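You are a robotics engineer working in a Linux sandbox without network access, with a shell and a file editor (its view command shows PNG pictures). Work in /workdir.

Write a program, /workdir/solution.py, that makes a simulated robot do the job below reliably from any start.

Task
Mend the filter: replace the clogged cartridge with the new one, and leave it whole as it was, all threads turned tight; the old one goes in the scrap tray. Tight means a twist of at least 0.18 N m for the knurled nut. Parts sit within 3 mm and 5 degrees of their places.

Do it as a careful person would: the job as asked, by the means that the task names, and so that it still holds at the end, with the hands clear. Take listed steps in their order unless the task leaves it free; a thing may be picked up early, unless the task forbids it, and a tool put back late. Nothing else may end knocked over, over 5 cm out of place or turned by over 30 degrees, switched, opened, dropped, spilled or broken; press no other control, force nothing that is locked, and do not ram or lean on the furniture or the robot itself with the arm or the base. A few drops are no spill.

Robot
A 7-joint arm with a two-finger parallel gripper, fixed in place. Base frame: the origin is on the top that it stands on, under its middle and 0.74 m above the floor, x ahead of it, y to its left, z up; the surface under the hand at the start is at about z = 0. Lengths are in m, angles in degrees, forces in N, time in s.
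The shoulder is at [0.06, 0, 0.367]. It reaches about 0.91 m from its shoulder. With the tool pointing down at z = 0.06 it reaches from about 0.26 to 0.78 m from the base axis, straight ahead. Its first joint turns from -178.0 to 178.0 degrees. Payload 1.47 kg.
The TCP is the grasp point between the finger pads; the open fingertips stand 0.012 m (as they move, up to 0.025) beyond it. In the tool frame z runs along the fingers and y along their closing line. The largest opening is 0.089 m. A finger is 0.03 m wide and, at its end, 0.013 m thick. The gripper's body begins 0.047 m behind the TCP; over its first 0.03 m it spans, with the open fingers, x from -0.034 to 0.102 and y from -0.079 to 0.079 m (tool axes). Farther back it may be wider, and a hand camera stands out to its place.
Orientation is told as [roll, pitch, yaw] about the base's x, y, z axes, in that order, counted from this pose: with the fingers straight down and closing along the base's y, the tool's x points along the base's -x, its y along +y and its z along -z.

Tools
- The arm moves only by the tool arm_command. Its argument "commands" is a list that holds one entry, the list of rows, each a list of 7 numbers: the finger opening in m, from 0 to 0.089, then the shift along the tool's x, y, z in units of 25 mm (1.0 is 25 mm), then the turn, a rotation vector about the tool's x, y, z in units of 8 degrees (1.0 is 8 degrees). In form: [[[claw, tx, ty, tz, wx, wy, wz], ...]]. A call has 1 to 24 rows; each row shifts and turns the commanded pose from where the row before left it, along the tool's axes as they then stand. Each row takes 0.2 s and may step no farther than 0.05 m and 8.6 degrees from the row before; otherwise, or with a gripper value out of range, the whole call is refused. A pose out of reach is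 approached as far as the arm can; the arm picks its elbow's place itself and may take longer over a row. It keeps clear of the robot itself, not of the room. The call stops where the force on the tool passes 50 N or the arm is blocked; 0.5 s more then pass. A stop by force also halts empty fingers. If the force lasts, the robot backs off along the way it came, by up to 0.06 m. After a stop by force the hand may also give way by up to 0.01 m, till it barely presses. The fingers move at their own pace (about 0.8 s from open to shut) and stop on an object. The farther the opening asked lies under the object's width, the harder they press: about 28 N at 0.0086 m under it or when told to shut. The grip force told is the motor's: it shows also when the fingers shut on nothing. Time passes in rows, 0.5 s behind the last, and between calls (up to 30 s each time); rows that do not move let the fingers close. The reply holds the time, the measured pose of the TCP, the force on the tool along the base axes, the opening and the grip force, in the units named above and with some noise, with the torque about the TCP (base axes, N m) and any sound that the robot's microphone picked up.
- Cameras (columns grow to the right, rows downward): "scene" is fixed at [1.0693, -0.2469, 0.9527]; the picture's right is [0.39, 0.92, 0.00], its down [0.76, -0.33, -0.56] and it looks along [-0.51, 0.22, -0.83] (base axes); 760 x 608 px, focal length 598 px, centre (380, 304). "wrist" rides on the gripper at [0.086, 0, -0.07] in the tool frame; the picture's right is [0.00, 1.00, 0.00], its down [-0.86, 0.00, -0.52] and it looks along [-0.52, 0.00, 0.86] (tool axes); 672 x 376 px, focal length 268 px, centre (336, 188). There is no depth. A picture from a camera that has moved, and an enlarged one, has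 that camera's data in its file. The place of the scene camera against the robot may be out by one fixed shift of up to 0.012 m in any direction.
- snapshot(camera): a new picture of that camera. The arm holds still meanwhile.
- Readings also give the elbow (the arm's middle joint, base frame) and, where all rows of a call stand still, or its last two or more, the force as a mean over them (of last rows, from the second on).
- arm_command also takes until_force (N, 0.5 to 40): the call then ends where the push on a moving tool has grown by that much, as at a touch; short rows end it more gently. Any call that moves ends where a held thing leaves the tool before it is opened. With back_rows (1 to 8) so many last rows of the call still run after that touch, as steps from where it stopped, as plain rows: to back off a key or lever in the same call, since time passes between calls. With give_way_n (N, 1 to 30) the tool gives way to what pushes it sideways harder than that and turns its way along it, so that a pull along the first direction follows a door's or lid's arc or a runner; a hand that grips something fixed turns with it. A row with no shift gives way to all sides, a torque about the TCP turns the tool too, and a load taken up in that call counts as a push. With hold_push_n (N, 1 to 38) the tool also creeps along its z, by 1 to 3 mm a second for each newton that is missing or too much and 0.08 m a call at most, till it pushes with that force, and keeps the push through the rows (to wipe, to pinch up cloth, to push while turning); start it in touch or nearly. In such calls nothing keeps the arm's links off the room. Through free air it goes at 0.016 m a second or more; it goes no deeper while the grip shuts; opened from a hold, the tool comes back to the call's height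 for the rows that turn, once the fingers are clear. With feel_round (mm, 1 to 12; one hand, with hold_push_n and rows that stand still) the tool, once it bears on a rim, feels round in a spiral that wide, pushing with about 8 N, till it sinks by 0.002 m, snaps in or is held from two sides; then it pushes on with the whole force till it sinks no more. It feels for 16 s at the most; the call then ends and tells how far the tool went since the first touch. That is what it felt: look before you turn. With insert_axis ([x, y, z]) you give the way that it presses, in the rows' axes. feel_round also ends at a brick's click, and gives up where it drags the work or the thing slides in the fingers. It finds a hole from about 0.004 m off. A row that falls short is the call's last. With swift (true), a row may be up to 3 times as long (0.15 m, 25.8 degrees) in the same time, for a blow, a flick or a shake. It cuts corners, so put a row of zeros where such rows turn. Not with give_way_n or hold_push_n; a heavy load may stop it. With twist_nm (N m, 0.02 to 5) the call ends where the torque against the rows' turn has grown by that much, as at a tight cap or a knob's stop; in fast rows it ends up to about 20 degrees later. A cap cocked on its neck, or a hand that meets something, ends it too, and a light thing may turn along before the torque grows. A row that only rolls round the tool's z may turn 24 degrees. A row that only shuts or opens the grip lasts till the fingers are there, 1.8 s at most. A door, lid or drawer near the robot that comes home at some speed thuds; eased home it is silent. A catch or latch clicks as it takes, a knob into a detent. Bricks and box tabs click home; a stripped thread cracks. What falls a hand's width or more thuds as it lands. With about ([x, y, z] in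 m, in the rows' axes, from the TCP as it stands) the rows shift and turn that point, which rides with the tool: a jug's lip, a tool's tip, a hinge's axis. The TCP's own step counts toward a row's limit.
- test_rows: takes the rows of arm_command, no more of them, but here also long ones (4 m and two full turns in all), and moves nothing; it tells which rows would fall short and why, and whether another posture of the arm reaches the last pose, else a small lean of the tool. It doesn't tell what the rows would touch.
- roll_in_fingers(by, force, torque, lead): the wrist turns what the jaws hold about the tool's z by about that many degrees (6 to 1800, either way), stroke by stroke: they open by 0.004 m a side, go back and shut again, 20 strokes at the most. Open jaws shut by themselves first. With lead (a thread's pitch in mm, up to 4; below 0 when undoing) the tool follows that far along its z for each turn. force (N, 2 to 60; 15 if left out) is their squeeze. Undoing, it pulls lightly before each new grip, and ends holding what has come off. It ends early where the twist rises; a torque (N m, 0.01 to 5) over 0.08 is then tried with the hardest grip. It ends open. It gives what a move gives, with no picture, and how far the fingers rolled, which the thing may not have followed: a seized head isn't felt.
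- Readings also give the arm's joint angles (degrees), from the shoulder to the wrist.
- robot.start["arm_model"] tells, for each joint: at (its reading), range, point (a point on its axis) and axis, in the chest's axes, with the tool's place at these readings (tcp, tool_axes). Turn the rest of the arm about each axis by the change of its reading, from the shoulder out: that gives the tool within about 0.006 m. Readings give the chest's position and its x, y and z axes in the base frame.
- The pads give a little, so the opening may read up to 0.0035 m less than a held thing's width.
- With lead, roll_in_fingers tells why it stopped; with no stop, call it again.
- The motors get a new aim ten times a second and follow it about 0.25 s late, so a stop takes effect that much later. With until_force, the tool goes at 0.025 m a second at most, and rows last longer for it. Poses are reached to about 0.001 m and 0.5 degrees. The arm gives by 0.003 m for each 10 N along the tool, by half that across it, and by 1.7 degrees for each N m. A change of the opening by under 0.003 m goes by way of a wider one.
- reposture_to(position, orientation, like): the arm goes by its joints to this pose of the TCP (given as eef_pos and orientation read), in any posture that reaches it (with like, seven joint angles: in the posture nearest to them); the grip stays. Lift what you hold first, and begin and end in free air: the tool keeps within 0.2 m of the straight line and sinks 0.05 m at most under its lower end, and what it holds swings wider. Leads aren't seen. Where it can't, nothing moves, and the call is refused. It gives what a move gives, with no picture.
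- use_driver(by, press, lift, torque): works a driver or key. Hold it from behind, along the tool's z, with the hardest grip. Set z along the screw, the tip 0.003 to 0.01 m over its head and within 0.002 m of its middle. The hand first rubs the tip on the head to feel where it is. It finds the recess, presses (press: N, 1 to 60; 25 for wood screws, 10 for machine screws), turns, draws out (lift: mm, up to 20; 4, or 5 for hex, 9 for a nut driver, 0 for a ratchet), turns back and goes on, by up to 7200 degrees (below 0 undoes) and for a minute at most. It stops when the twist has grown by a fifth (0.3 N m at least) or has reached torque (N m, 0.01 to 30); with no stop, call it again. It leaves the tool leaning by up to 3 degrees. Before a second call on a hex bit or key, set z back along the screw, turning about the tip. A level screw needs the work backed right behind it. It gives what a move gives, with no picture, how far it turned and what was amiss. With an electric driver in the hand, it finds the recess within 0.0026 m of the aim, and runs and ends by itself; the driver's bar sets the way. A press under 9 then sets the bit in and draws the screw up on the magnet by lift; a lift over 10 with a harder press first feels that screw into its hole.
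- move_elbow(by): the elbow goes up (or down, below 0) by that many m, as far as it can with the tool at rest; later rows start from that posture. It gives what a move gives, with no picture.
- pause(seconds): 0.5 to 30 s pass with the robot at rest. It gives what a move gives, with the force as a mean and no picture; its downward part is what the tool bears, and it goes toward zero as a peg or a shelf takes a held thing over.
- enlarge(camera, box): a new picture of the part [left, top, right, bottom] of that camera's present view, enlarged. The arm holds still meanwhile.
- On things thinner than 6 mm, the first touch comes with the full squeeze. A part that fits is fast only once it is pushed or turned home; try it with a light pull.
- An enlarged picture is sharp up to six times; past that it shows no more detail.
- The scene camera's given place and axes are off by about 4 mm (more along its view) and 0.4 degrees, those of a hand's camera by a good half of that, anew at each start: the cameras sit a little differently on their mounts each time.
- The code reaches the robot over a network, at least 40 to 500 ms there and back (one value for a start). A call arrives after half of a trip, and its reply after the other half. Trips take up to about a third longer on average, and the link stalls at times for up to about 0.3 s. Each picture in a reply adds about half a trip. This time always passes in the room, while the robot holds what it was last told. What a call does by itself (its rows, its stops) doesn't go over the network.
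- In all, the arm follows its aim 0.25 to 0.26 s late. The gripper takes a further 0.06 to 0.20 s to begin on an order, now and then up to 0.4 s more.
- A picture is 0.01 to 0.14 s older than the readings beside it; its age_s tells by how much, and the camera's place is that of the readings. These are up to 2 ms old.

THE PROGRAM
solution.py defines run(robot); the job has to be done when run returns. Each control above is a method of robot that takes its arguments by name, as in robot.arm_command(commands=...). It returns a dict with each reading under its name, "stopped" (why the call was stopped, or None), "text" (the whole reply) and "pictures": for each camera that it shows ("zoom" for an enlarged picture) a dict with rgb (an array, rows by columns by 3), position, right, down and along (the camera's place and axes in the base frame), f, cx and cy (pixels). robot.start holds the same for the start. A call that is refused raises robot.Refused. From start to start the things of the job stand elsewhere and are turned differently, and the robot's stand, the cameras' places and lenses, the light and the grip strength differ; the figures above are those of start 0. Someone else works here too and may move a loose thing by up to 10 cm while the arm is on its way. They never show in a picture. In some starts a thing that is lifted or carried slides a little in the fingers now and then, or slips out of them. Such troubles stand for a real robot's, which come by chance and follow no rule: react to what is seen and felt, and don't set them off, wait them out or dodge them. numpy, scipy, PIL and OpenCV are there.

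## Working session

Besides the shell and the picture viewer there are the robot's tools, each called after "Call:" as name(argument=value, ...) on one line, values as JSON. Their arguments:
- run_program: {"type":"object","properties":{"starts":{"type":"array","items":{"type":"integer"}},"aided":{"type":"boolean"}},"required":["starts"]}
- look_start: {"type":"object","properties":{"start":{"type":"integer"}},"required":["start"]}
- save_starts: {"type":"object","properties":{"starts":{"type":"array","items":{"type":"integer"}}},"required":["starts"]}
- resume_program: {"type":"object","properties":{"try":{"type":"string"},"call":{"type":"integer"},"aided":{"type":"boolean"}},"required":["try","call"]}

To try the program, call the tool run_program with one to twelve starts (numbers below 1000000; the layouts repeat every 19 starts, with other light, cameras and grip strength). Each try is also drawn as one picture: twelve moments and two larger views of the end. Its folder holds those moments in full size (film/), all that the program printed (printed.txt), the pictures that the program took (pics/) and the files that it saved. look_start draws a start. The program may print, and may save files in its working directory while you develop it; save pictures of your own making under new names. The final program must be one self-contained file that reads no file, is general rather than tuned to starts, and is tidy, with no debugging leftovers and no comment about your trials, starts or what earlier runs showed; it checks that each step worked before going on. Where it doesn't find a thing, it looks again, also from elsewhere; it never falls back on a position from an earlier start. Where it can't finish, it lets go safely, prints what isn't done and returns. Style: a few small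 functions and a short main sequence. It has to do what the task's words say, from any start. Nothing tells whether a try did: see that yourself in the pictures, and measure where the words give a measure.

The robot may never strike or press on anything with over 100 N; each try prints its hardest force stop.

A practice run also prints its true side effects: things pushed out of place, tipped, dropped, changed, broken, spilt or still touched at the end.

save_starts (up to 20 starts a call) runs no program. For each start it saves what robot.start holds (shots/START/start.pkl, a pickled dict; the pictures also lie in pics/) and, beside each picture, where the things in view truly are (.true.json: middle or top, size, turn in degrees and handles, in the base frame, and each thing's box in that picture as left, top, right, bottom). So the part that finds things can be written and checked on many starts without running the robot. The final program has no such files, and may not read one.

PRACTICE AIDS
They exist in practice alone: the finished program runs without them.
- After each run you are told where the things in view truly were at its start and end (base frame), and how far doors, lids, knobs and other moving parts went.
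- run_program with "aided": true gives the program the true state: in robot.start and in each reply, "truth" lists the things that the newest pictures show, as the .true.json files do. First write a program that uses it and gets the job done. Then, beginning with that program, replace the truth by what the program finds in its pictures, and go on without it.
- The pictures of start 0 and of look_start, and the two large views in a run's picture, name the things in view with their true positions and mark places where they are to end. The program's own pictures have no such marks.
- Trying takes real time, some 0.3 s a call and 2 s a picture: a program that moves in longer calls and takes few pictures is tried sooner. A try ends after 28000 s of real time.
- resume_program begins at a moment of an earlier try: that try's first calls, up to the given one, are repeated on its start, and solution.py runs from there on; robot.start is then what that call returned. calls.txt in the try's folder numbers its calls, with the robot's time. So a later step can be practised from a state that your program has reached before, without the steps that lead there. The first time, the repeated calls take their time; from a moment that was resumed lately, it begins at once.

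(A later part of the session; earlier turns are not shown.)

```bash
cd /workdir && wc -l dev/src.py solution.py && sed -n 1,420p dev/src.py
```

```text
  1150 dev/src.py
  1236 solution.py
  2386 total
"""Swap the cartridge of the bench filter: nuts off, hood off, old one out, new one in, hood on, nuts tight.

Lengths are in m, angles in degrees. A part's pose is the middle of its top face and its axes: z leads
out of the top, and the fingers close along y.
"""
from collections import namedtuple
from contextlib import suppress
from functools import partial
from itertools import chain, product
from operator import itemgetter
from types import SimpleNamespace

import cv2
import numpy as np
from scipy.optimize import least_squares
from scipy.spatial import ConvexHull
from scipy.spatial.transform import Rotation

Pose = namedtuple('Pose', 'p R')
Solid = namedtuple('Solid', 'points tangents normals')
Part = namedtuple('Part', 'name colour contrast solids rests height radius size width grip leans')

UP = np.array([0.0, 0.0, 1.0])
DOWN = np.diag([-1.0, 1.0, -1.0])
SHOULDER = np.array([0.06, 0.0])
SHOULDER_HEIGHT = 0.367
UPPER_ARM, FOREARM = 0.298, 0.351
WRIST_REACH = (0.139, 0.624)
WIDE_OPEN = 0.089
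HAND = np.array([(x, y, -0.047) for x in (-0.034, 0, 0.034) for y in (-0.079, -0.04, 0, 0.04, 0.079)]
                + [(x, y, -0.047) for x in (0.07, 0.102) for y in (-0.025, 0, 0.025)]
                + [(x, y, z) for x in (-0.045, 0.045) for y in (-0.05, 0, 0.05) for z in (-0.1, -0.15, -0.2, -0.25)])
TURNS = np.arange(-110, 111, 10)
CELL = 0.003
GRID = np.stack(np.meshgrid(*[np.arange(-0.96, 0.96, CELL)] * 2), -1)
STAND = np.all(abs(GRID - (0, 0.04)) < (0.16, 0.2), -1)

TRAY_SIZE = (0.125, 0.16)
FILTER_RADIUS = 0.095
STUD_OFFSET = 0.064
STUD_TIP = 0.145
SPIGOT_TIP = 0.042
CARTRIDGE_SEAT = 0.1
HOOD_SEAT = 0.125
NUT_SEAT = 0.141
THREAD_LENGTH = 0.006
PITCH = 0.001
TIGHT = 0.3
TRIES = 14
import dbg  #dbg


class Failure(Exception):
    """A step did not work; it may be worth another try."""


class Lost(Exception):
    """A thing is not to be seen from anywhere."""


# ---------------------------------------------------------------- geometry

def about(axis, angle):
    return turned(np.multiply.outer(angle, np.eye(3)['xyz'.index(axis)]))


def turned(vector):
    return Rotation.from_rotvec(vector.reshape(-1, 3), degrees=True).as_matrix().reshape(*vector.shape, 3)


def turn_vector(R):
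    return Rotation.from_matrix(R).as_rotvec(degrees=True)


def wrap(angle, period=360):
    return (angle + period / 2) % period - period / 2


def heading(v):
    return np.degrees(np.arctan2(v[..., 1], v[..., 0]))


def distance(a, b):
    return np.linalg.norm(a[..., :2] - b[..., :2], axis=-1)


def unit(v):
    return v / np.linalg.norm(v, axis=-1, keepdims=True)


def angle_about(axis, a, b):
    return np.degrees(np.arctan2((np.cross(a, b) * axis).sum(-1), (a * b).sum(-1)))


def at_height(xy, z):
    return np.concatenate([xy[..., :2], np.full_like(xy[..., :1], z)], -1)


def raised(pose, by):
    return Pose(pose.p + by * UP, pose.R)


def compose(a, b):
    return Pose(a.p + a.R @ b.p, a.R @ b.R)


def inverse(pose):
    return Pose(-pose.p @ pose.R, pose.R.T)


def facing(xy, z, turn=0):
    """An upright pose; at turn 0 the wrist is in the middle of its range, with the camera outward."""
    return Pose(at_height(xy, z), about('z', heading(xy[..., :2] - SHOULDER) + 180 + turn))


def turn_of(pose):
    return wrap(heading(pose.R[..., 1]) - heading(pose.p[..., :2] - SHOULDER) + 90)


def tilt_of(pose):
    return np.degrees(np.arccos(np.clip(pose.R[2, 2], -1, 1)))


# ---------------------------------------------------------------- the parts

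def ring(radius, count):
    return radius * about('z', np.linspace(0, 360, count, endpoint=False))[..., 0]


def prism(corners, top, bottom, covered=None):
    """The edges of an upright prism; an edge on the covered level shows only from the side of its normal."""
    rim = np.concatenate([np.linspace(a, b, 1 + int(distance(a, b) / 0.0024), endpoint=False)
                          for a, b in zip(corners, np.roll(corners, -1, 0))])
    points = np.r_[at_height(rim, top), at_height(rim, bottom)]
    tangents = np.tile(at_height(np.roll(rim, -1, 0) - np.roll(rim, 1, 0), 0), (2, 1))
    return Solid(points, tangents, np.cross(tangents, UP) * (points[:, 2:] == covered))


def disc(radius, top, bottom, covered=None):
    return prism(ring(radius, int(radius / 0.0003)), top, bottom, covered)


def tipped(step, *ways):
    """The attitudes of a part that is tipped over in any direction; each way is a tilt and a roll about its axis."""
    return [about('z', yaw) @ about('y', tilt) @ about('z', roll) for yaw in range(0, 360, step) for tilt, roll in ways]


def hood_solids(bar):
    corners = np.array([(1, 1), (-1, 1), (-1, -1), (1, -1)]) * bar
    return [disc(0.0384, 0, -0.0087), prism(corners, 0, -0.008), disc(0.013, 0.0235, 0)]


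NUT = Part('nut', 'brass', 0.045, [disc(0.0137, -0.0004, -0.0102), disc(0.0078, -0.0102, -0.0157)],
           [(z, [np.eye(3)]) for z in (0.014, 0.022, 0.144, 0.155)] + [(0.014, tipped(30, (90, 0)))],
           height=0.016, radius=0.014, size=0.035, width=0.028, grip=-0.004, leans=range(-180, 180, 5))
NEW = Part('new cartridge', 'dark', 0.5, [disc(0.0249, 0, -0.008, -0.008), disc(0.0249, -0.062, -0.07, -0.062)],
           [(z, [np.eye(3)]) for z in (0.072, 0.104)] + [(0.026, tipped(12, (90, 0))), (0.054, tipped(20, (62, 0), (90, 0)))],
           height=0.07, radius=0.025, size=0.07, width=0.05, grip=-0.011, leans=range(-90, 95, 5))
OLD = NEW._replace(name='clogged cartridge')
HOOD = Part('hood', 'dark', 0.5, hood_solids((0.0139, 0.078)),
            [(z, about('z', range(0, 180, 8))) for z in (0.095, 0.125, 0.153)]
            + [(0.074, tipped(10, (66, 90))), (0.038, tipped(10, (90, -20), (90, 0), (90, 20))),
               (0.026, tipped(10, (137, -15), (137, 15), (160, 90), (180, 0)))],
            height=0.095, radius=0.038, size=0.1, width=0.026, grip=0.013, leans=range(-90, 95, 5))
HOOD_ACROSS_BAR = HOOD._replace(solids=hood_solids((0.078, 0.0139)))
HOOD_BY_GLASS = HOOD._replace(width=0.076, grip=-0.055, leans=[*range(-180, -70, 5), *range(75, 180, 5)])


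def studs_of(housing):
    """Where the tops of the two nuts belong."""
    return [at_height(housing.p + side * STUD_OFFSET * housing.R[:, 1], NUT_SEAT) for side in (1, -1)]


def cartridge_seat(housing):
    """Where the cartridge belongs, turned so that the fingers pass between the studs."""
    return facing(housing.p, CARTRIDGE_SEAT, wrap(turn_of(housing) + 90, 180))


def middle_of(part, pose):
    return pose.p - part.height / 2 * pose.R[:, 2]


def depth_of(part, R):
    """How far the part reaches below the middle of its top face in this attitude."""
    return part.height * np.maximum(0, R[..., 2, 2]) + part.radius * np.hypot(R[..., 0, 2], R[..., 1, 2])


def is_on_bench(part, pose):
    return pose.p[2] - depth_of(part, pose.R) < 0.026


def squared(part, pose, within):
    """The pose made exactly upright, lying or upside down if it is so within this angle, and not under the bench."""
    excess, axis = wrap(tilt_of(pose), 90), about('z', heading(pose.R[:, 2]))[:, 1]
    R = turned(-excess * axis) @ pose.R if abs(excess) < within else pose.R
    top = middle_of(part, pose) + part.height / 2 * R[:, 2]
    return Pose(at_height(top, max(top[2], depth_of(part, R))), R)


def grasp_of(part, pose, lean=0):
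    """The tool's pose that holds the part, leaning about the closing line, with the fingertips off the ground."""
    R = pose.R @ about('y', lean) @ DOWN
    pad = pose.p + (part.grip + 0.007 * abs(np.sin(np.radians(lean))))[..., None] * pose.R[..., 2]
    lowest = pose.p[..., 2] - depth_of(part, pose.R) + 0.002 + 0.008 * abs(R[..., 2, 2]) + 0.015 * abs(R[..., 2, 0])
    lift = np.maximum(lowest - pad[..., 2], 0)[..., None]
    return Pose(pad + lift * (UP - 0.7 * R[..., 2, 2:] * at_height(R[..., 2], 0)) - 0.016 * R[..., 2], R)


# ---------------------------------------------------------------- pictures

class View:
    """One picture: its camera and its colour channels, which are NaN where the hand is in the way."""

    def __init__(self, picture, white=None, mount=np.zeros(6)):
        rgb = picture['rgb'].astype('f4')
        self.rgb = picture['rgb']  #dbg
        if white is None:
            middle = rgb[:len(rgb) * 2 // 3, rgb.shape[1] // 3:-rgb.shape[1] // 3]
            white = np.median(middle[middle.sum(2) >= np.percentile(middle.sum(2), 65)], 0)
        r, g, b = (rgb / white / 3).transpose(2, 0, 1).copy()
        total = r + g + b + 0.05
        self.white = white
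        self.colour = dict(dark=-np.log(3 * np.max([r, g, b], 0) + 0.05), brass=np.clip((g - b) / total, 0, 0.1),
                           red=(r - 2 * g + b) / total, blue=(b - r) / total)
        self.f = picture['f']
        self.centre = np.array([picture['cx'], picture['cy']]) - 0.5
        axes = np.array([picture['right'], picture['down'], picture['along']]).T
        self.told = Pose(np.array(picture['position']), turned(turn_vector(axes)))
        self.remount(mount)

    def remount(self, mount):
        self.p, self.R = compose(self.told, Pose(mount[:3], turned(mount[3:])))
        return self

    def project(self, points):
        d = (points - self.p) @ self.R
        return self.centre + self.f * d[..., :2] / np.maximum(d[..., 2:], 1e-4)

    def scale(self, point):
        return self.f / np.linalg.norm(point - self.p)

    def hide(self, points):
        for image in self.colour.values():
            cv2.fillConvexPoly(image, cv2.convexHull(np.clip(self.project(points), -3e4, 3e4).astype('i4')), np.nan)

    def plan(self, image, z):
        """The image as seen from above on the level z."""
        return sample(image.astype('f4'), self.project(at_height(GRID, z)))

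    def surfaces(self):
        """Which pixels show plain bench top, and which show something low: floor, tray, hose or nut."""
        dark, brass, red, blue = (blurred(image, 1) for image in self.colour.values())
        tinted = (brass > 0.025) | (red > 0.06) | (blue > 0.12)
        return ~tinted & (dark < 0.9) & (np.hypot(*np.gradient(dark)) < 0.035), tinted


def sample(image, uv):
    return cv2.remap(image, uv.astype('f4'), None, cv2.INTER_LINEAR, borderValue=np.nan)


def blurred(image, pixels):
    return cv2.GaussianBlur(image, (0, 0), max(0.7, pixels))


def outline(view, part, pose):
    """The points that bound the part in the view, in its own axes, and the outward direction in the picture."""
    def pixels(points):
        return view.project(pose.p + points @ pose.R.T)

    points, tangents, normals = (np.concatenate(field) for field in zip(*part.solids))
    along = pixels(points + 0.01 * tangents) - pixels(points)
    across = along[:, ::-1] * [-1, 1] / np.linalg.norm(along, axis=1)[:, None]
    hulls = [ConvexHull(pixels(solid.points)).equations for solid in part.solids]
    probes = pixels(points) + np.multiply.outer([-1, 1], across) * 0.0001 * view.scale(pose.p)
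    behind, ahead = np.any([(probes @ hull[:, :2].T + hull[:, 2]).max(2) < 0 for hull in hulls], 0)
    keep = (behind != ahead) & ((((view.p - pose.p) @ pose.R - points) * normals).sum(1) >= 0)
    return points[keep], np.where(behind[:, None], across, -across)[keep]


def standing_out(view, part, spots, R):
    """By how much most of the part's outline stands out, if it is at each of the spots in the attitude R."""
    middle = spots.mean(0)
    points, outward = outline(view, part, Pose(middle, R))
    some = np.linspace(0, len(points) - 1, 32).astype(int)
    uv, step = view.project(spots[:, None] + points[some] @ R.T), outward[some] * 0.004 * view.scale(middle)
    image = view.colour[part.colour]
    return np.sort(np.nan_to_num(sample(image, uv - step) - sample(image, uv + step)), 1)[:, 5:19].mean(1)


def search(views, part, spots, ways):
    """The poses in which the part seems to rest on these spots in one of these ways, the likeliest first."""
    def best_two(scores):
        return np.sort(np.nan_to_num(scores), 0)[-2:].mean(0)

    found, probes = [], ring(0.7 * part.radius, 5)
    tiles = np.floor(spots / 0.15) @ [1, 100] * (np.ptp(spots, axis=0).max() > 0.15)
    for tile, (z, attitudes) in product(np.unique(tiles), ways):
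        tops = at_height(spots[tiles == tile], z)
        shades = [sample(view.colour[part.colour], view.project(tops[:, None] + probes)) for view in views]
        tops = tops[best_two(np.fmax.reduce(shades, 2)) > part.contrast]
        for R in attitudes if len(tops) else []:
            scores = best_two([standing_out(view, part, tops, R) for view in views])
            found += [(scores[i], Pose(tops[i], R)) for i in np.flatnonzero(scores > 0.4 * part.contrast)]
    found.sort(key=lambda hit: -hit[0])
    dbg.hits(found)  #dbg
    return [pose for _, pose in found]


def distinct(poses, same, count):
    kept = []
    for pose in poses:
        if len(kept) < count and not any(same(pose, other) for other in kept):
            kept.append(pose)
    return kept


def edges(view, part, pose, reach):
    """The outline's points that have an edge within reach, its pixel and direction, and how many were in view."""
    points, across = outline(view, part, pose)
    uv, reach = view.project(pose.p + points @ pose.R.T), max(2, reach * view.scale(pose.p))
    steps = np.linspace(-reach, reach, 41)
    shades = sample(blurred(view.colour[part.colour], reach / 12), uv[:, None] + across[:, None] * steps[:, None])
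    fall = np.nan_to_num(-np.gradient(shades, axis=1))
    k = fall[:, 1:-1].argmax(1) + 1
    a, b, c = (fall[np.arange(len(k)), k + d] for d in (-1, 0, 1))
    shift = steps[k] + (steps[1] - steps[0]) * 0.5 * (a - c) / np.minimum(a - 2 * b + c, -1e-9)
    sharp = (b > a) & (b > c) & (b > max(0.2 * np.percentile(b, 75), 0.015 * part.contrast))
    shown = max(np.isfinite(shades[:, 20]).sum(), 0.6 * len(points))
    return points[sharp], (uv + across * shift[:, None])[sharp], across[sharp], shown


def fit(views, part, guess, spread):
    """Move the part's outline onto the pictures' edges; gives the share of the outline that fits, and the pose.

    spread is how far the pose may stray from the guess: three shifts and three turns in the part's axes.
    """
    def placed(x):
        return compose(guess, Pose(x[:3], turned(x[3:])))

    def miss(x):
        p, R = placed(x)
        return np.concatenate([((view.project(p + points @ R.T) - goal) * across).sum(1) / view.scale(p)
                               for view, (points, goal, across, _) in zip(views, found)])

    x, spread = np.zeros(6), np.maximum(spread, 1e-6)
    for reach in (0.007, 0.005, 0.003, 0.002, 0.0012):
        found = [edges(view, part, placed(x), reach) for view in views]
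        x = least_squares(lambda x: np.r_[np.arcsinh(miss(x) * 3 / reach), x / spread], x,
                          x_scale=spread, ftol=1e-4).x
    return np.sum(abs(miss(x)) < 0.0006) / sum(shown for *_, shown in found), placed(x)


def best_fit(views, part, guesses, spread):
    share, pose = max((fit(views, part, guess, spread) for guess in guesses), key=itemgetter(0))
    dbg.fit(views, part, guesses[0], pose, share)  #dbg
    return share, pose


def is_clogged(view, pose):
    """Whether the cartridge's pleats are brown."""
    points = pose.p + disc(0.023, -0.025, -0.045).points @ pose.R.T
    nearest = points[np.argsort(np.linalg.norm(points - view.p, axis=1))[:40]]
    dbg.log('  pleats', np.nanmedian(sample(view.colour['blue'], view.project(nearest)[None])))  #dbg
    return np.nanmedian(sample(view.colour['blue'], view.project(nearest)[None])) < -0.15


def shows_collar(view, pose):
    """Whether the nut's upper face bears the collar, which belongs underneath."""
    rings = np.stack([ring(radius, 36) for radius in np.linspace(0.0065, 0.012, 12)], 1)
    shades = sample(view.colour['dark'], view.project(pose.p + rings @ pose.R.T))
    dbg.log('  collar', np.nanpercentile(np.ptp(shades, axis=1), 60))  #dbg
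    return np.nanpercentile(np.ptp(shades, axis=1), 60) > 0.35


def recognise(views, part, guess):
    """The part's pose in close views of the place where it is thought to be, or None."""
    spread = [0.008, 0.008, 0.008, 10, 10, 10]
    share, pose = best_fit(views, part, [guess], spread)
    if share < 0.85:
        ways = [way for way in part.rests if abs(way[0] - guess.p[2]) < 0.045]
        starts = distinct(search(views, part, GRID[distance(GRID, guess.p) < 0.02], ways),
                          lambda a, b: np.array_equal(a.R, b.R) and a.p[2] == b.p[2], 7)
        upright = Pose(at_height(middle_of(part, guess), part.height), np.eye(3))
        share, pose = best_fit(views, part, [guess, upright, *starts], spread)
    if share < 0.55 or ('cartridge' in part.name and any(is_clogged(view, pose) for view in views) != (part is OLD)):
        return None
    if part is NUT and tilt_of(pose) < 50 and sum(shows_collar(view, pose) for view in views) >= 2:
        flipped = compose(pose, Pose(-0.0105 * UP, DOWN))
        pose = best_fit(views, part, [flipped], [0.003, 0.003, 0.003, 3, 3, 0])[1]
    return squared(part, pose, 10)


# ---------------------------------------------------------------- the arm

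def polar(tool):
    """The tool's pose as azimuth, radius, height, tilt and turn of the wrist."""
    azimuth = heading(tool.p[:2] - SHOULDER)
    R = about('z', -azimuth - 180) @ tool.R @ DOWN
    tilt = np.degrees(np.cross(UP, R[:, 2]) / np.sinc(np.arccos(min(1, R[2, 2])) / np.pi))
    return np.array([azimuth, distance(tool.p, SHOULDER), tool.p[2], *tilt, heading((turned(-tilt) @ R)[:, 0])])


def from_polar(c):
    round_base = about('z', c[0])
    return Pose(at_height(SHOULDER, c[2]) + round_base[:, 0] * c[1],
                round_base @ about('z', 180) @ turned(c[3:6]) @ about('z', c[6]) @ DOWN)


def wrist_for(tool):
    """For the tool's pose, with the elbow up: the wrist's place from the shoulder, and its three joint angles."""
    along, reach = tool.R[..., 2], tool.p - at_height(SHOULDER, SHOULDER_HEIGHT)
    hinge = unit(np.cross(UP, reach))
    for _ in range(5):
        wrist = reach - 0.247 * along - 0.076 * np.cross(along, hinge)
        span, level = np.linalg.norm(wrist, axis=-1, keepdims=True), unit(np.cross(UP, wrist))
        dip = 0.222 + np.arccos(np.clip((span ** 2 + FOREARM ** 2 - UPPER_ARM ** 2) / (2 * span * FOREARM), -1, 1))
        forearm = np.cos(dip) * unit(wrist) + np.sin(dip) * np.cross(level, unit(wrist))
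        hinge = unit(np.where(along[..., 2:] < -0.98, level, np.cross(forearm, along)))
    return (wrist, angle_about(forearm, level, hinge), angle_about(hinge, forearm, along),
            angle_about(along, -hinge, tool.R[..., 1]))
```

```bash
cd /workdir && sed -n 420,800p dev/src.py
```

```text
            angle_about(along, -hinge, tool.R[..., 1]))


def strain_of(tools):
    """What speaks against each of the tool's poses: the limits of reach and of the wrist, and a stretched wrist."""
    wrist, twist, bend, roll = wrist_for(tools)
    out = np.hypot(wrist[..., 0], wrist[..., 1])
    return (10 * np.maximum(WRIST_REACH[0] - out, 0) + 10 * np.maximum(np.hypot(out, wrist[..., 2]) - WRIST_REACH[1], 0)
            + np.interp(np.maximum(abs(twist), abs(roll)), [0, 90, 130, 160, 180], [0, 0.008, 0.04, 0.12, 1])
            + np.maximum(20 - bend, 0) * np.where(tools.R[..., 2, 2] < -0.98, 0.0003, 0.01))


def lifted(tool, level):
    """The tool's pose moved up to the level, or as near to it as the arm reaches."""
    x, y, z = wrist_for(tool)[0]
    highest = np.sqrt(max((UPPER_ARM + FOREARM - 0.005) ** 2 - x ** 2 - y ** 2, 0))
    return raised(tool, max(0, min(level - tool.p[2], highest - z)))


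class Arm:
    """The robot's moves, grip and hand camera; held is the part in the fingers, hold its pose in the tool's axes."""

    def __init__(self, robot):
        self.robot = robot
        self.read(robot.start)
        self.claw, self.held, self.hold = WIDE_OPEN, None, None
        self.white, self.mount = None, np.zeros(6)
        self.camera = View(robot.start['pictures']['wrist'])
        self.eye = compose(inverse(self.pose), self.camera.told)

    def read(self, reply):
        roll, pitch, yaw = reply['orientation']
        self.pose = Pose(np.array(reply['eef_pos']), about('z', yaw) @ about('y', pitch) @ about('x', roll) @ DOWN)
        self.orientation, self.gap, self.joints = reply['orientation'], reply['finger_gap'], reply['joint angles']
        return reply['stopped'] or ''

    def send(self, steps, **options):
        """Run rows; tells why they were stopped, if they were."""
        stopped = self.read(self.robot.arm_command(commands=[[[self.claw, *step] for step in steps]], **options))
        if self.held and (self.gap < self.held.width / 2 or 'left the tool' in stopped):
            part, self.held = self.held, None
            raise Failure(f'the {part.name} slipped out of the fingers')
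        return stopped

    def way_to(self, goal, stride):
        """Poses that lead round the base to the goal and keep the wrist within its range."""
        a, b = polar(self.pose), polar(goal)
        a[6] = wrap(a[6] + self.joints[6]) - self.joints[6]
        if abs(wrap(b[6] - a[6])) < 20:
            b[6] = a[6] + wrap(b[6] - a[6])
        d = b - a
        length = np.linalg.norm([np.radians(d[0]) * max(a[1], b[1]), d[1], d[2]])
        angle = abs(d[0]) + abs(d[6]) + np.linalg.norm(d[3:6])
        return [from_polar(c) for c in np.linspace(a, b, 2 + int(max(length / stride, angle / 8.4)))]

    def follow(self, way, **options):
        """Go along the poses, the first of which is the present one; tells whether something stopped the tool."""
        steps = [compose(inverse(before), after) for before, after in zip(way, way[1:])]
        rows = [[*(p / 0.025).tolist(), *(turn_vector(R) / 8).tolist()] for p, R in steps] + [[0] * 6] * 2
        return any(self.send(rows[i:i + 24], **options) for i in range(0, len(rows), 24))

    def move(self, goal, stride, **options):
        """Go to the goal; tells whether something stopped the tool on the way."""
        for _ in range(3):
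            if self.follow(self.way_to(goal, stride), **options):
                return True
            if np.linalg.norm(self.pose.p - goal.p) < 0.005:
                return False
            dbg.log('short', goal.p, self.pose.p, np.round(self.joints))  #dbg
        raise Failure('the arm does not get to its goal')

    def glide(self, goal, stride, **options):
        if self.move(goal, stride, **options):
            dbg.log('MET', goal.p, self.pose.p, options, np.round(self.joints))  #dbg
            raise Failure('the hand met something on its way')

    def settle(self, goal):
        for _ in range(4):
            p, R = compose(inverse(self.pose), goal)
            if np.linalg.norm(p) < 0.0005 and np.linalg.norm(turn_vector(R)) < 0.4:
                break
            self.lower(compose(self.pose, Pose(0.8 * p, turned(0.8 * turn_vector(R)))), 8)

    def load(self):
        """Points round the held part, in the tool's axes."""
        solids = [*self.held.solids, disc(self.held.radius + 0.005, 0.005, -self.held.height - 0.008)]
        return self.hold.p + 1.1 * np.concatenate([solid.points for solid in solids]) @ self.hold.R.T

    def safe_height(self):
        return 0.17 + (self.held.height + np.linalg.norm(self.hold.p) if self.held else 0.03)

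    def rise(self, level=0):
        goal = lifted(self.pose, max(level, self.safe_height()))
        if goal.p[2] > self.pose.p[2] + 0.003:
            self.glide(goal, 0.015)

    def straighten(self):
        """Turns of the tool swing the elbow out to the side, where it may meet the room: bring it back up."""
        wrist, twist, bend, roll = wrist_for(self.pose)
        like = [heading(wrist), self.joints[1], 0, self.joints[3], twist, bend, roll]
        if abs(roll) < 150 and abs(np.subtract(like, self.joints)).max() > 25:
            was = np.array(self.joints)  #dbg
            self.rise(self.safe_height() + 0.05)
            with suppress(self.robot.Refused):
                self.read(self.robot.reposture_to(position=self.pose.p.tolist(), orientation=self.orientation,
                                                  like=np.array(like).tolist()))
            dbg.log('  elbow', was.round(), np.round(like), np.round(self.joints))  #dbg

    def travel(self, goal):
        """Go over everything on the bench to above the goal."""
        goal = raised(goal, max(0, self.safe_height() - goal.p[2]))
        level, stride = max(goal.p[2], self.pose.p[2]), 0.015 if self.held else 0.035
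        self.rise(level)
        self.glide(lifted(goal, level), stride)
        self.straighten()
        if self.pose.p[2] > goal.p[2] + 0.003:
            self.glide(goal, stride)

    def circle(self, centre, z, turns):
        """Stop at each of these turns of the wrist, as nearly above the centre as the arm reaches."""
        out = centre[:2] - SHOULDER
        centre = SHOULDER + out * np.clip(np.linalg.norm(out), 0.3, 0.65) / np.linalg.norm(out)
        for turn in sorted(turns, reverse=self.joints[6] < 0):
            p, R = facing(centre, z, turn)
            self.travel(Pose(p, R @ DOWN))
            yield turn

    def lower(self, goal, force=6):
        self.glide(goal, 0.005, until_force=force)

    def touch_down(self, goal, force=4):
        """Sink slowly till something bears the tool; tells how far above the goal that is."""
        self.move(raised(goal, -0.005), 0.0015, until_force=force)
        return self.pose.p[2] - goal.p[2]

    def open(self, width):
        self.claw, self.held = min(width, WIDE_OPEN), None
        self.send([[0] * 6])

    def withdraw(self):
        """Take the hand up and open it wide."""
        self.open(max(self.claw, self.gap + 0.01))
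        self.rise()
        self.open(WIDE_OPEN)
        self.straighten()

    def grip(self, part):
        self.claw = 0.0
        self.send([[0] * 6])
        if abs(self.gap - part.width) > 0.004:
            dbg.log('BADGRIP', part.name, self.gap)  #dbg
            raise Failure(f'the fingers did not get the {part.name}')
        self.held = part

    def roll(self, by, **options):
        """Roll the nut between the fingers along its thread; tells how far, and whether its twist ended that."""
        reply = self.robot.roll_in_fingers(by=float(np.clip(by, -1800, 1800)), force=60,
                                           lead=float(np.sign(by) * PITCH * 1000), **options)
        stopped = self.read(reply)
        self.held = NUT if abs(self.gap - NUT.width) < 0.004 else None
        self.claw = 0.0 if self.held else NUT.width + 0.013
        return reply['fingers rolled'], 'torque' in stopped

    def look(self, point=None, size=None):
        """A picture of the hand camera, enlarged round the point if one is given, with the fingers masked."""
        if point is None:
            picture = self.robot.snapshot(camera='wrist')['pictures']['wrist']
        else:
            self.camera.p, self.camera.R = compose(self.pose, self.eye)
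            half, frame = size * self.camera.scale(point), self.camera.colour['dark'].shape[::-1]
            middle = np.clip(self.camera.project(point), 0, frame)
            box = np.clip([middle - half, middle + half], 0, frame)
            picture = self.robot.enlarge(camera='wrist', box=box.ravel().tolist())['pictures']['zoom']
        view = View(picture, self.white, self.mount)
        inner, tip = self.gap / 2, np.interp(self.gap, [0.04, WIDE_OPEN], [0.027, 0.015])
        for side in (-1, 1):
            finger = [(x, side * y, z) for x in (-0.018, 0.018)
                      for y, z in ((inner, tip), (inner + 0.017, tip), (inner, -0.02), (0.083, -0.045))]
            view.hide(self.pose.p + finger @ self.pose.R.T)
        return view

    def look_past(self):
        """A whole picture of the hand camera, with the held part masked too."""
        view = self.look()
        if self.held:
            view.hide(self.pose.p + self.load() @ self.pose.R.T)
        return view


# ---------------------------------------------------------------- the bench

def cell_of(xy):
    i = np.clip(np.rint((xy[..., :2] - GRID[0, 0]) / CELL).astype(int), 0, len(GRID) - 1)
    return i[..., 1], i[..., 0]


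def clear_of(mask):
    """How far each cell lies outside the mask; negative inside it."""
    outside, inside = (cv2.distanceTransform(cells.astype('u1'), cv2.DIST_L2, 5) for cells in (~mask, mask))
    return (outside - inside) * CELL


def patches_of(mask, shrink, grow):
    return clear_of(clear_of(mask) < -shrink) <= grow


def lookouts(centre):
    """The centre, then places round it from which to look again."""
    radial = facing(centre, 0).R[:2, :2]
    return [centre[:2] + radial @ shift for shift in ((0, 0), (0.18, 0), (-0.18, 0), (0, 0.1), (0, -0.1))]


def look_round(arm, centre):
    return [arm.look_past() for _ in arm.circle(centre, max(0.36, arm.safe_height() + 0.11), (-85, 0, 85))]


class Bench:
    """Maps round the filter: the bench's top, what of it is bare now, what is low and what may be tall."""

    def __init__(self, housing):
        self.housing, self.mishaps = housing, []
        self.off_axis = distance(GRID, housing.p)
        self.top, self.reserved = np.zeros_like(STAND), False

    def survey(self, arm, centre):
        self.views = look_round(arm, centre)
        self.bare, self.low = np.zeros_like(STAND), np.zeros_like(STAND)
        for view in self.views:
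            plain, tinted = (view.plan(mask, 0) > 0.9 for mask in view.surfaces())
            inner = (clear_of(plain) < -0.012) & (distance(GRID, view.p) < 0.55)
            patches = cv2.connectedComponents(inner.astype('u1'), connectivity=4)[1]
            self.top |= clear_of(inner & np.isin(patches, patches[abs(self.off_axis - 0.12) < 0.02])) <= 0.012
            self.bare |= self.top & (clear_of(inner) <= 0.012) & ~STAND
            self.low |= patches_of(tinted, 0.004, 0.016)
        core = (np.min([distance(GRID, stud) for stud in studs_of(self.housing)], 0) < 0.015) | (self.off_axis < 0.04)
        self.tall = np.where(self.off_axis < FILTER_RADIUS, core, ~(self.bare | self.low)) | STAND

    def vacate(self, part, pose):
        """Take the part that is to be picked up out of the maps."""
        itself = (distance(GRID, middle_of(part, pose)) < 0.9 * part.size) & (self.off_axis > FILTER_RADIUS) & ~STAND
        self.tall &= ~itself
        self.bare |= itself & (~self.low | (part is NUT))

    def heights(self):
        """How high something may stand in or near each cell."""
        return np.select([clear_of(self.tall) < 0.02, clear_of(~self.bare) < 0.015], [0.15, 0.07], 0)

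    def merits(self, part, spare=0):
        """How well each cell suits for the part: bare, near the filter, and far from tall things and the edge."""
        bare = clear_of(~self.bare | (self.off_axis < FILTER_RADIUS)) - part.radius - 0.015
        floor, out = patches_of(self.low, 0.09, 0.09), distance(GRID, SHOULDER)
        merit = (4 * np.minimum(bare, spare) + 0.3 * np.minimum(bare, spare + 0.025) - 0.1 * self.off_axis
                 + 0.3 * np.minimum(clear_of(self.tall), 0.12) + 0.8 * np.minimum(clear_of(floor), 0.14)
                 + np.interp(out, [0.28, 0.36, 0.58, 0.67], [0, 0.024, 0.024, -0.02]) - 0.2 * self.reserved)
        return np.where((bare > 0) & (out > 0.28) & (out < 0.67) & (self.off_axis < 0.4), merit, -np.inf)

    def ease_of(self, part, tools):
        """How well each of the tool's poses suits: room for the hand, no strain, and no mishap there before."""
        tips = [(x, side * (part.width / 2 + 0.022), 0.02) for x in (-0.015, 0.015) for side in (-1, 1)]
        points = tools.p[..., None, :] + np.r_[HAND, tips] @ tools.R.swapaxes(-1, -2)
        cells = cell_of(points)
        tall, low = (np.where(points[..., 2] < level, clear_of(mask)[cells], 1).min(-1)
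                     for mask, level in ((self.tall, 0.2), (~self.bare, 0.045)))
        room = np.minimum(tall, 0.04) + 0.5 * np.minimum(low, 0.02) + 4 * (np.minimum(tall, 0.008) + np.minimum(low, 0))
        repeats = sum((distance(tools.p, p) < 0.04) * 0.06 * ((tools.R * R).sum((-1, -2)) > 2.8)
                      + (distance(tools.p, p) < 0.1) * 0.12 * (np.minimum(tools.R[..., 2, 2], R[2, 2]) > -0.98)
                      for p, R in self.mishaps)
        dbg.ease(points, tall, low, tools)  #dbg
        return room - strain_of(tools) - repeats


def best_of(scores):
    return np.unravel_index(scores.argmax(), scores.shape)


def find_tray(views):
    """The middle of the red tray, or None."""
    red = (np.fmax.reduce([view.plan(view.colour['red'], 0.02) for view in views]) > 0.15).astype('u1')
    for border in cv2.findContours(cv2.morphologyEx(red, cv2.MORPH_OPEN, np.ones((3, 3))),
                                   cv2.RETR_EXTERNAL, cv2.CHAIN_APPROX_NONE)[0]:
        middle, size, _ = cv2.minAreaRect(border)
        dbg.log('  tray?', GRID[0, 0] + CELL * np.array(middle), np.sort(size) * CELL)  #dbg
        if abs(np.sort(size) * CELL - TRAY_SIZE).max() < 0.03:
            return GRID[0, 0] + CELL * np.array(middle)


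# ---------------------------------------------------------------- finding things

def nut_pair(views):
    """The pose of the hood between two nuts that stand as far apart as the studs, or None."""
    hits = search(views, NUT, GRID[distance(GRID, SHOULDER) < 0.78], [(NUT_SEAT - 0.002, [np.eye(3)])])
    nuts = [pose.p for pose in distinct(hits, lambda a, b: distance(a.p, b.p) < 0.022, 6)]
    for i, a in enumerate(nuts):
        for b in nuts[:i]:
            if abs(distance(a, b) - 2 * STUD_OFFSET) < 0.012:
                return Pose(at_height((a + b) / 2, HOOD_SEAT), about('z', heading(a - b) + 90))


def calibrate(arm, rough):
    """Measure the nuts from several sides: gives the hood's pose, or None, and corrects the hand camera's mount."""
    def housing(x):
        return compose(rough, Pose(at_height(x, 0), about('z', x[2])))

    def miss(x):
        studs = studs_of(housing(x))
        return np.concatenate([(view.remount(x[3:]).project(studs[k]) - uv) / view.scale(studs[k])
                               for view, k, uv in sights])

    sights = []
    for _ in chain(arm.circle(rough.p, 0.36, (-90, 0, 90)), arm.circle(rough.p, 0.2, (-100, -45, 45, 100))):
        for k, stud in enumerate(studs_of(rough)):
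            view = arm.look(stud, 0.024)
            share, nut = best_fit([view], NUT, [Pose(stud, np.eye(3))], [0.006, 0.006, 0.006, 0, 0, 0])
            if share > 0.55:
                sights.append((view, k, view.project(nut.p)))
    if len(sights) < 10:
        return None
    spread = np.array([0.01, 0.01, 5, 0.003, 0.003, 0.005, 0.25, 0.25, 0.25])
    x = least_squares(lambda x: np.r_[np.arcsinh(miss(x) / 0.0003), x / spread], np.zeros(9), x_scale=spread).x
    dbg.log('calib', housing(x).p, heading(housing(x).R[:, 1]), 'mount', x[3:6] * 1000, x[6:], 'rms', miss(x).std() * 1000, len(sights))  #dbg
    if np.median(abs(miss(x))) > 0.0005:
        return None
    arm.mount = x[3:]
    return facing(housing(x).p, HOOD_SEAT, wrap(turn_of(housing(x)), 180))


def guesses(arm, bench, part):
    """Poses in which the part seems to rest on the bench or the filter, as seen from one lookout after another."""
    every = np.s_[::1, ::1] if part is NUT else np.s_[::2, ::2]
    for centre in lookouts(bench.housing.p):
        bench.survey(arm, centre)
        where = (clear_of(bench.top) < 0.09) & (bench.off_axis < 0.5) & (distance(GRID, SHOULDER) < 0.85)
        hits = [pose for pose in search(bench.views, part, GRID[every][where[every]], part.rests)
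                if is_on_bench(part, pose) or distance(pose.p, bench.housing.p) < FILTER_RADIUS]
        yield from distinct(hits, lambda a, b: distance(middle_of(part, a), middle_of(part, b)) < 0.6 * part.size, 4)


def find(arm, bench, part, last, twin):
    """Where the part is now, looking first where it was last; twin is the pose of its like, if there is one."""
    arm.withdraw()
    for guess in chain([last] if last else [], guesses(arm, bench, part)):
        dbg.guess(part, guess)  #dbg
        if not twin or np.linalg.norm(guess.p - twin.p) > 0.025:
            middle = middle_of(part, guess)
            pose = recognise([arm.look(middle, part.size) for _ in arm.circle(middle, 0.29, (-70, 0, 70))], part, guess)
            if pose:
                dbg.log('found', part.name, middle_of(part, pose), 'tilt', tilt_of(pose), 'yaw', heading(pose.R[:, 1]) - 90)  #dbg
                dbg.truth('   truth', part.name, arm)  #dbg
                half_turned = last and pose.R[:, 1] @ last.R[:, 1] < 0
                return Pose(pose.p, pose.R @ about('z', 180)) if half_turned else pose
    raise Lost(f'the {part.name} is not to be seen')


# ---------------------------------------------------------------- picking up and putting down

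def grips_of(part, pose):
    """The ways to grip the part: a fallen hood may also be taken across its bar or by its glass."""
    if part is not HOOD or tilt_of(pose) < 30:
        return [(part, pose)]
    if abs(pose.R[2, 1]) > 0.6:
        return [(HOOD_ACROSS_BAR, Pose(pose.p, pose.R @ about('z', 90)))]
    return [(HOOD_BY_GLASS, pose)] + [(HOOD, pose)] * int(tilt_of(pose) < 115)


def lean_of(hold):
    """How far the fingers lean from the axis of the held part."""
    return np.degrees(np.arctan2(hold.R[0, 2], -hold.R[2, 2]))


def release_tilt(lean):
    """The tilt at which a part held at this lean is let go on the bench: nearly upright, or else by quarter turns."""
    quarters = np.ceil((abs(lean - 15) - 62) / 90)
    return np.where(quarters, -90 * np.sign(lean) * quarters, np.clip(np.clip(lean, -15, 30) - lean, -15, 15))


def slant_cost(pitch):
    """The hand may slant farther with its camera up than with its camera down."""
    return np.interp(pitch, [-90, -30, 0, 45, 60, 90], [20, 0.04, 0, 0.05, 0.1, 10])


def plan_grasp(bench, part, pose):
```

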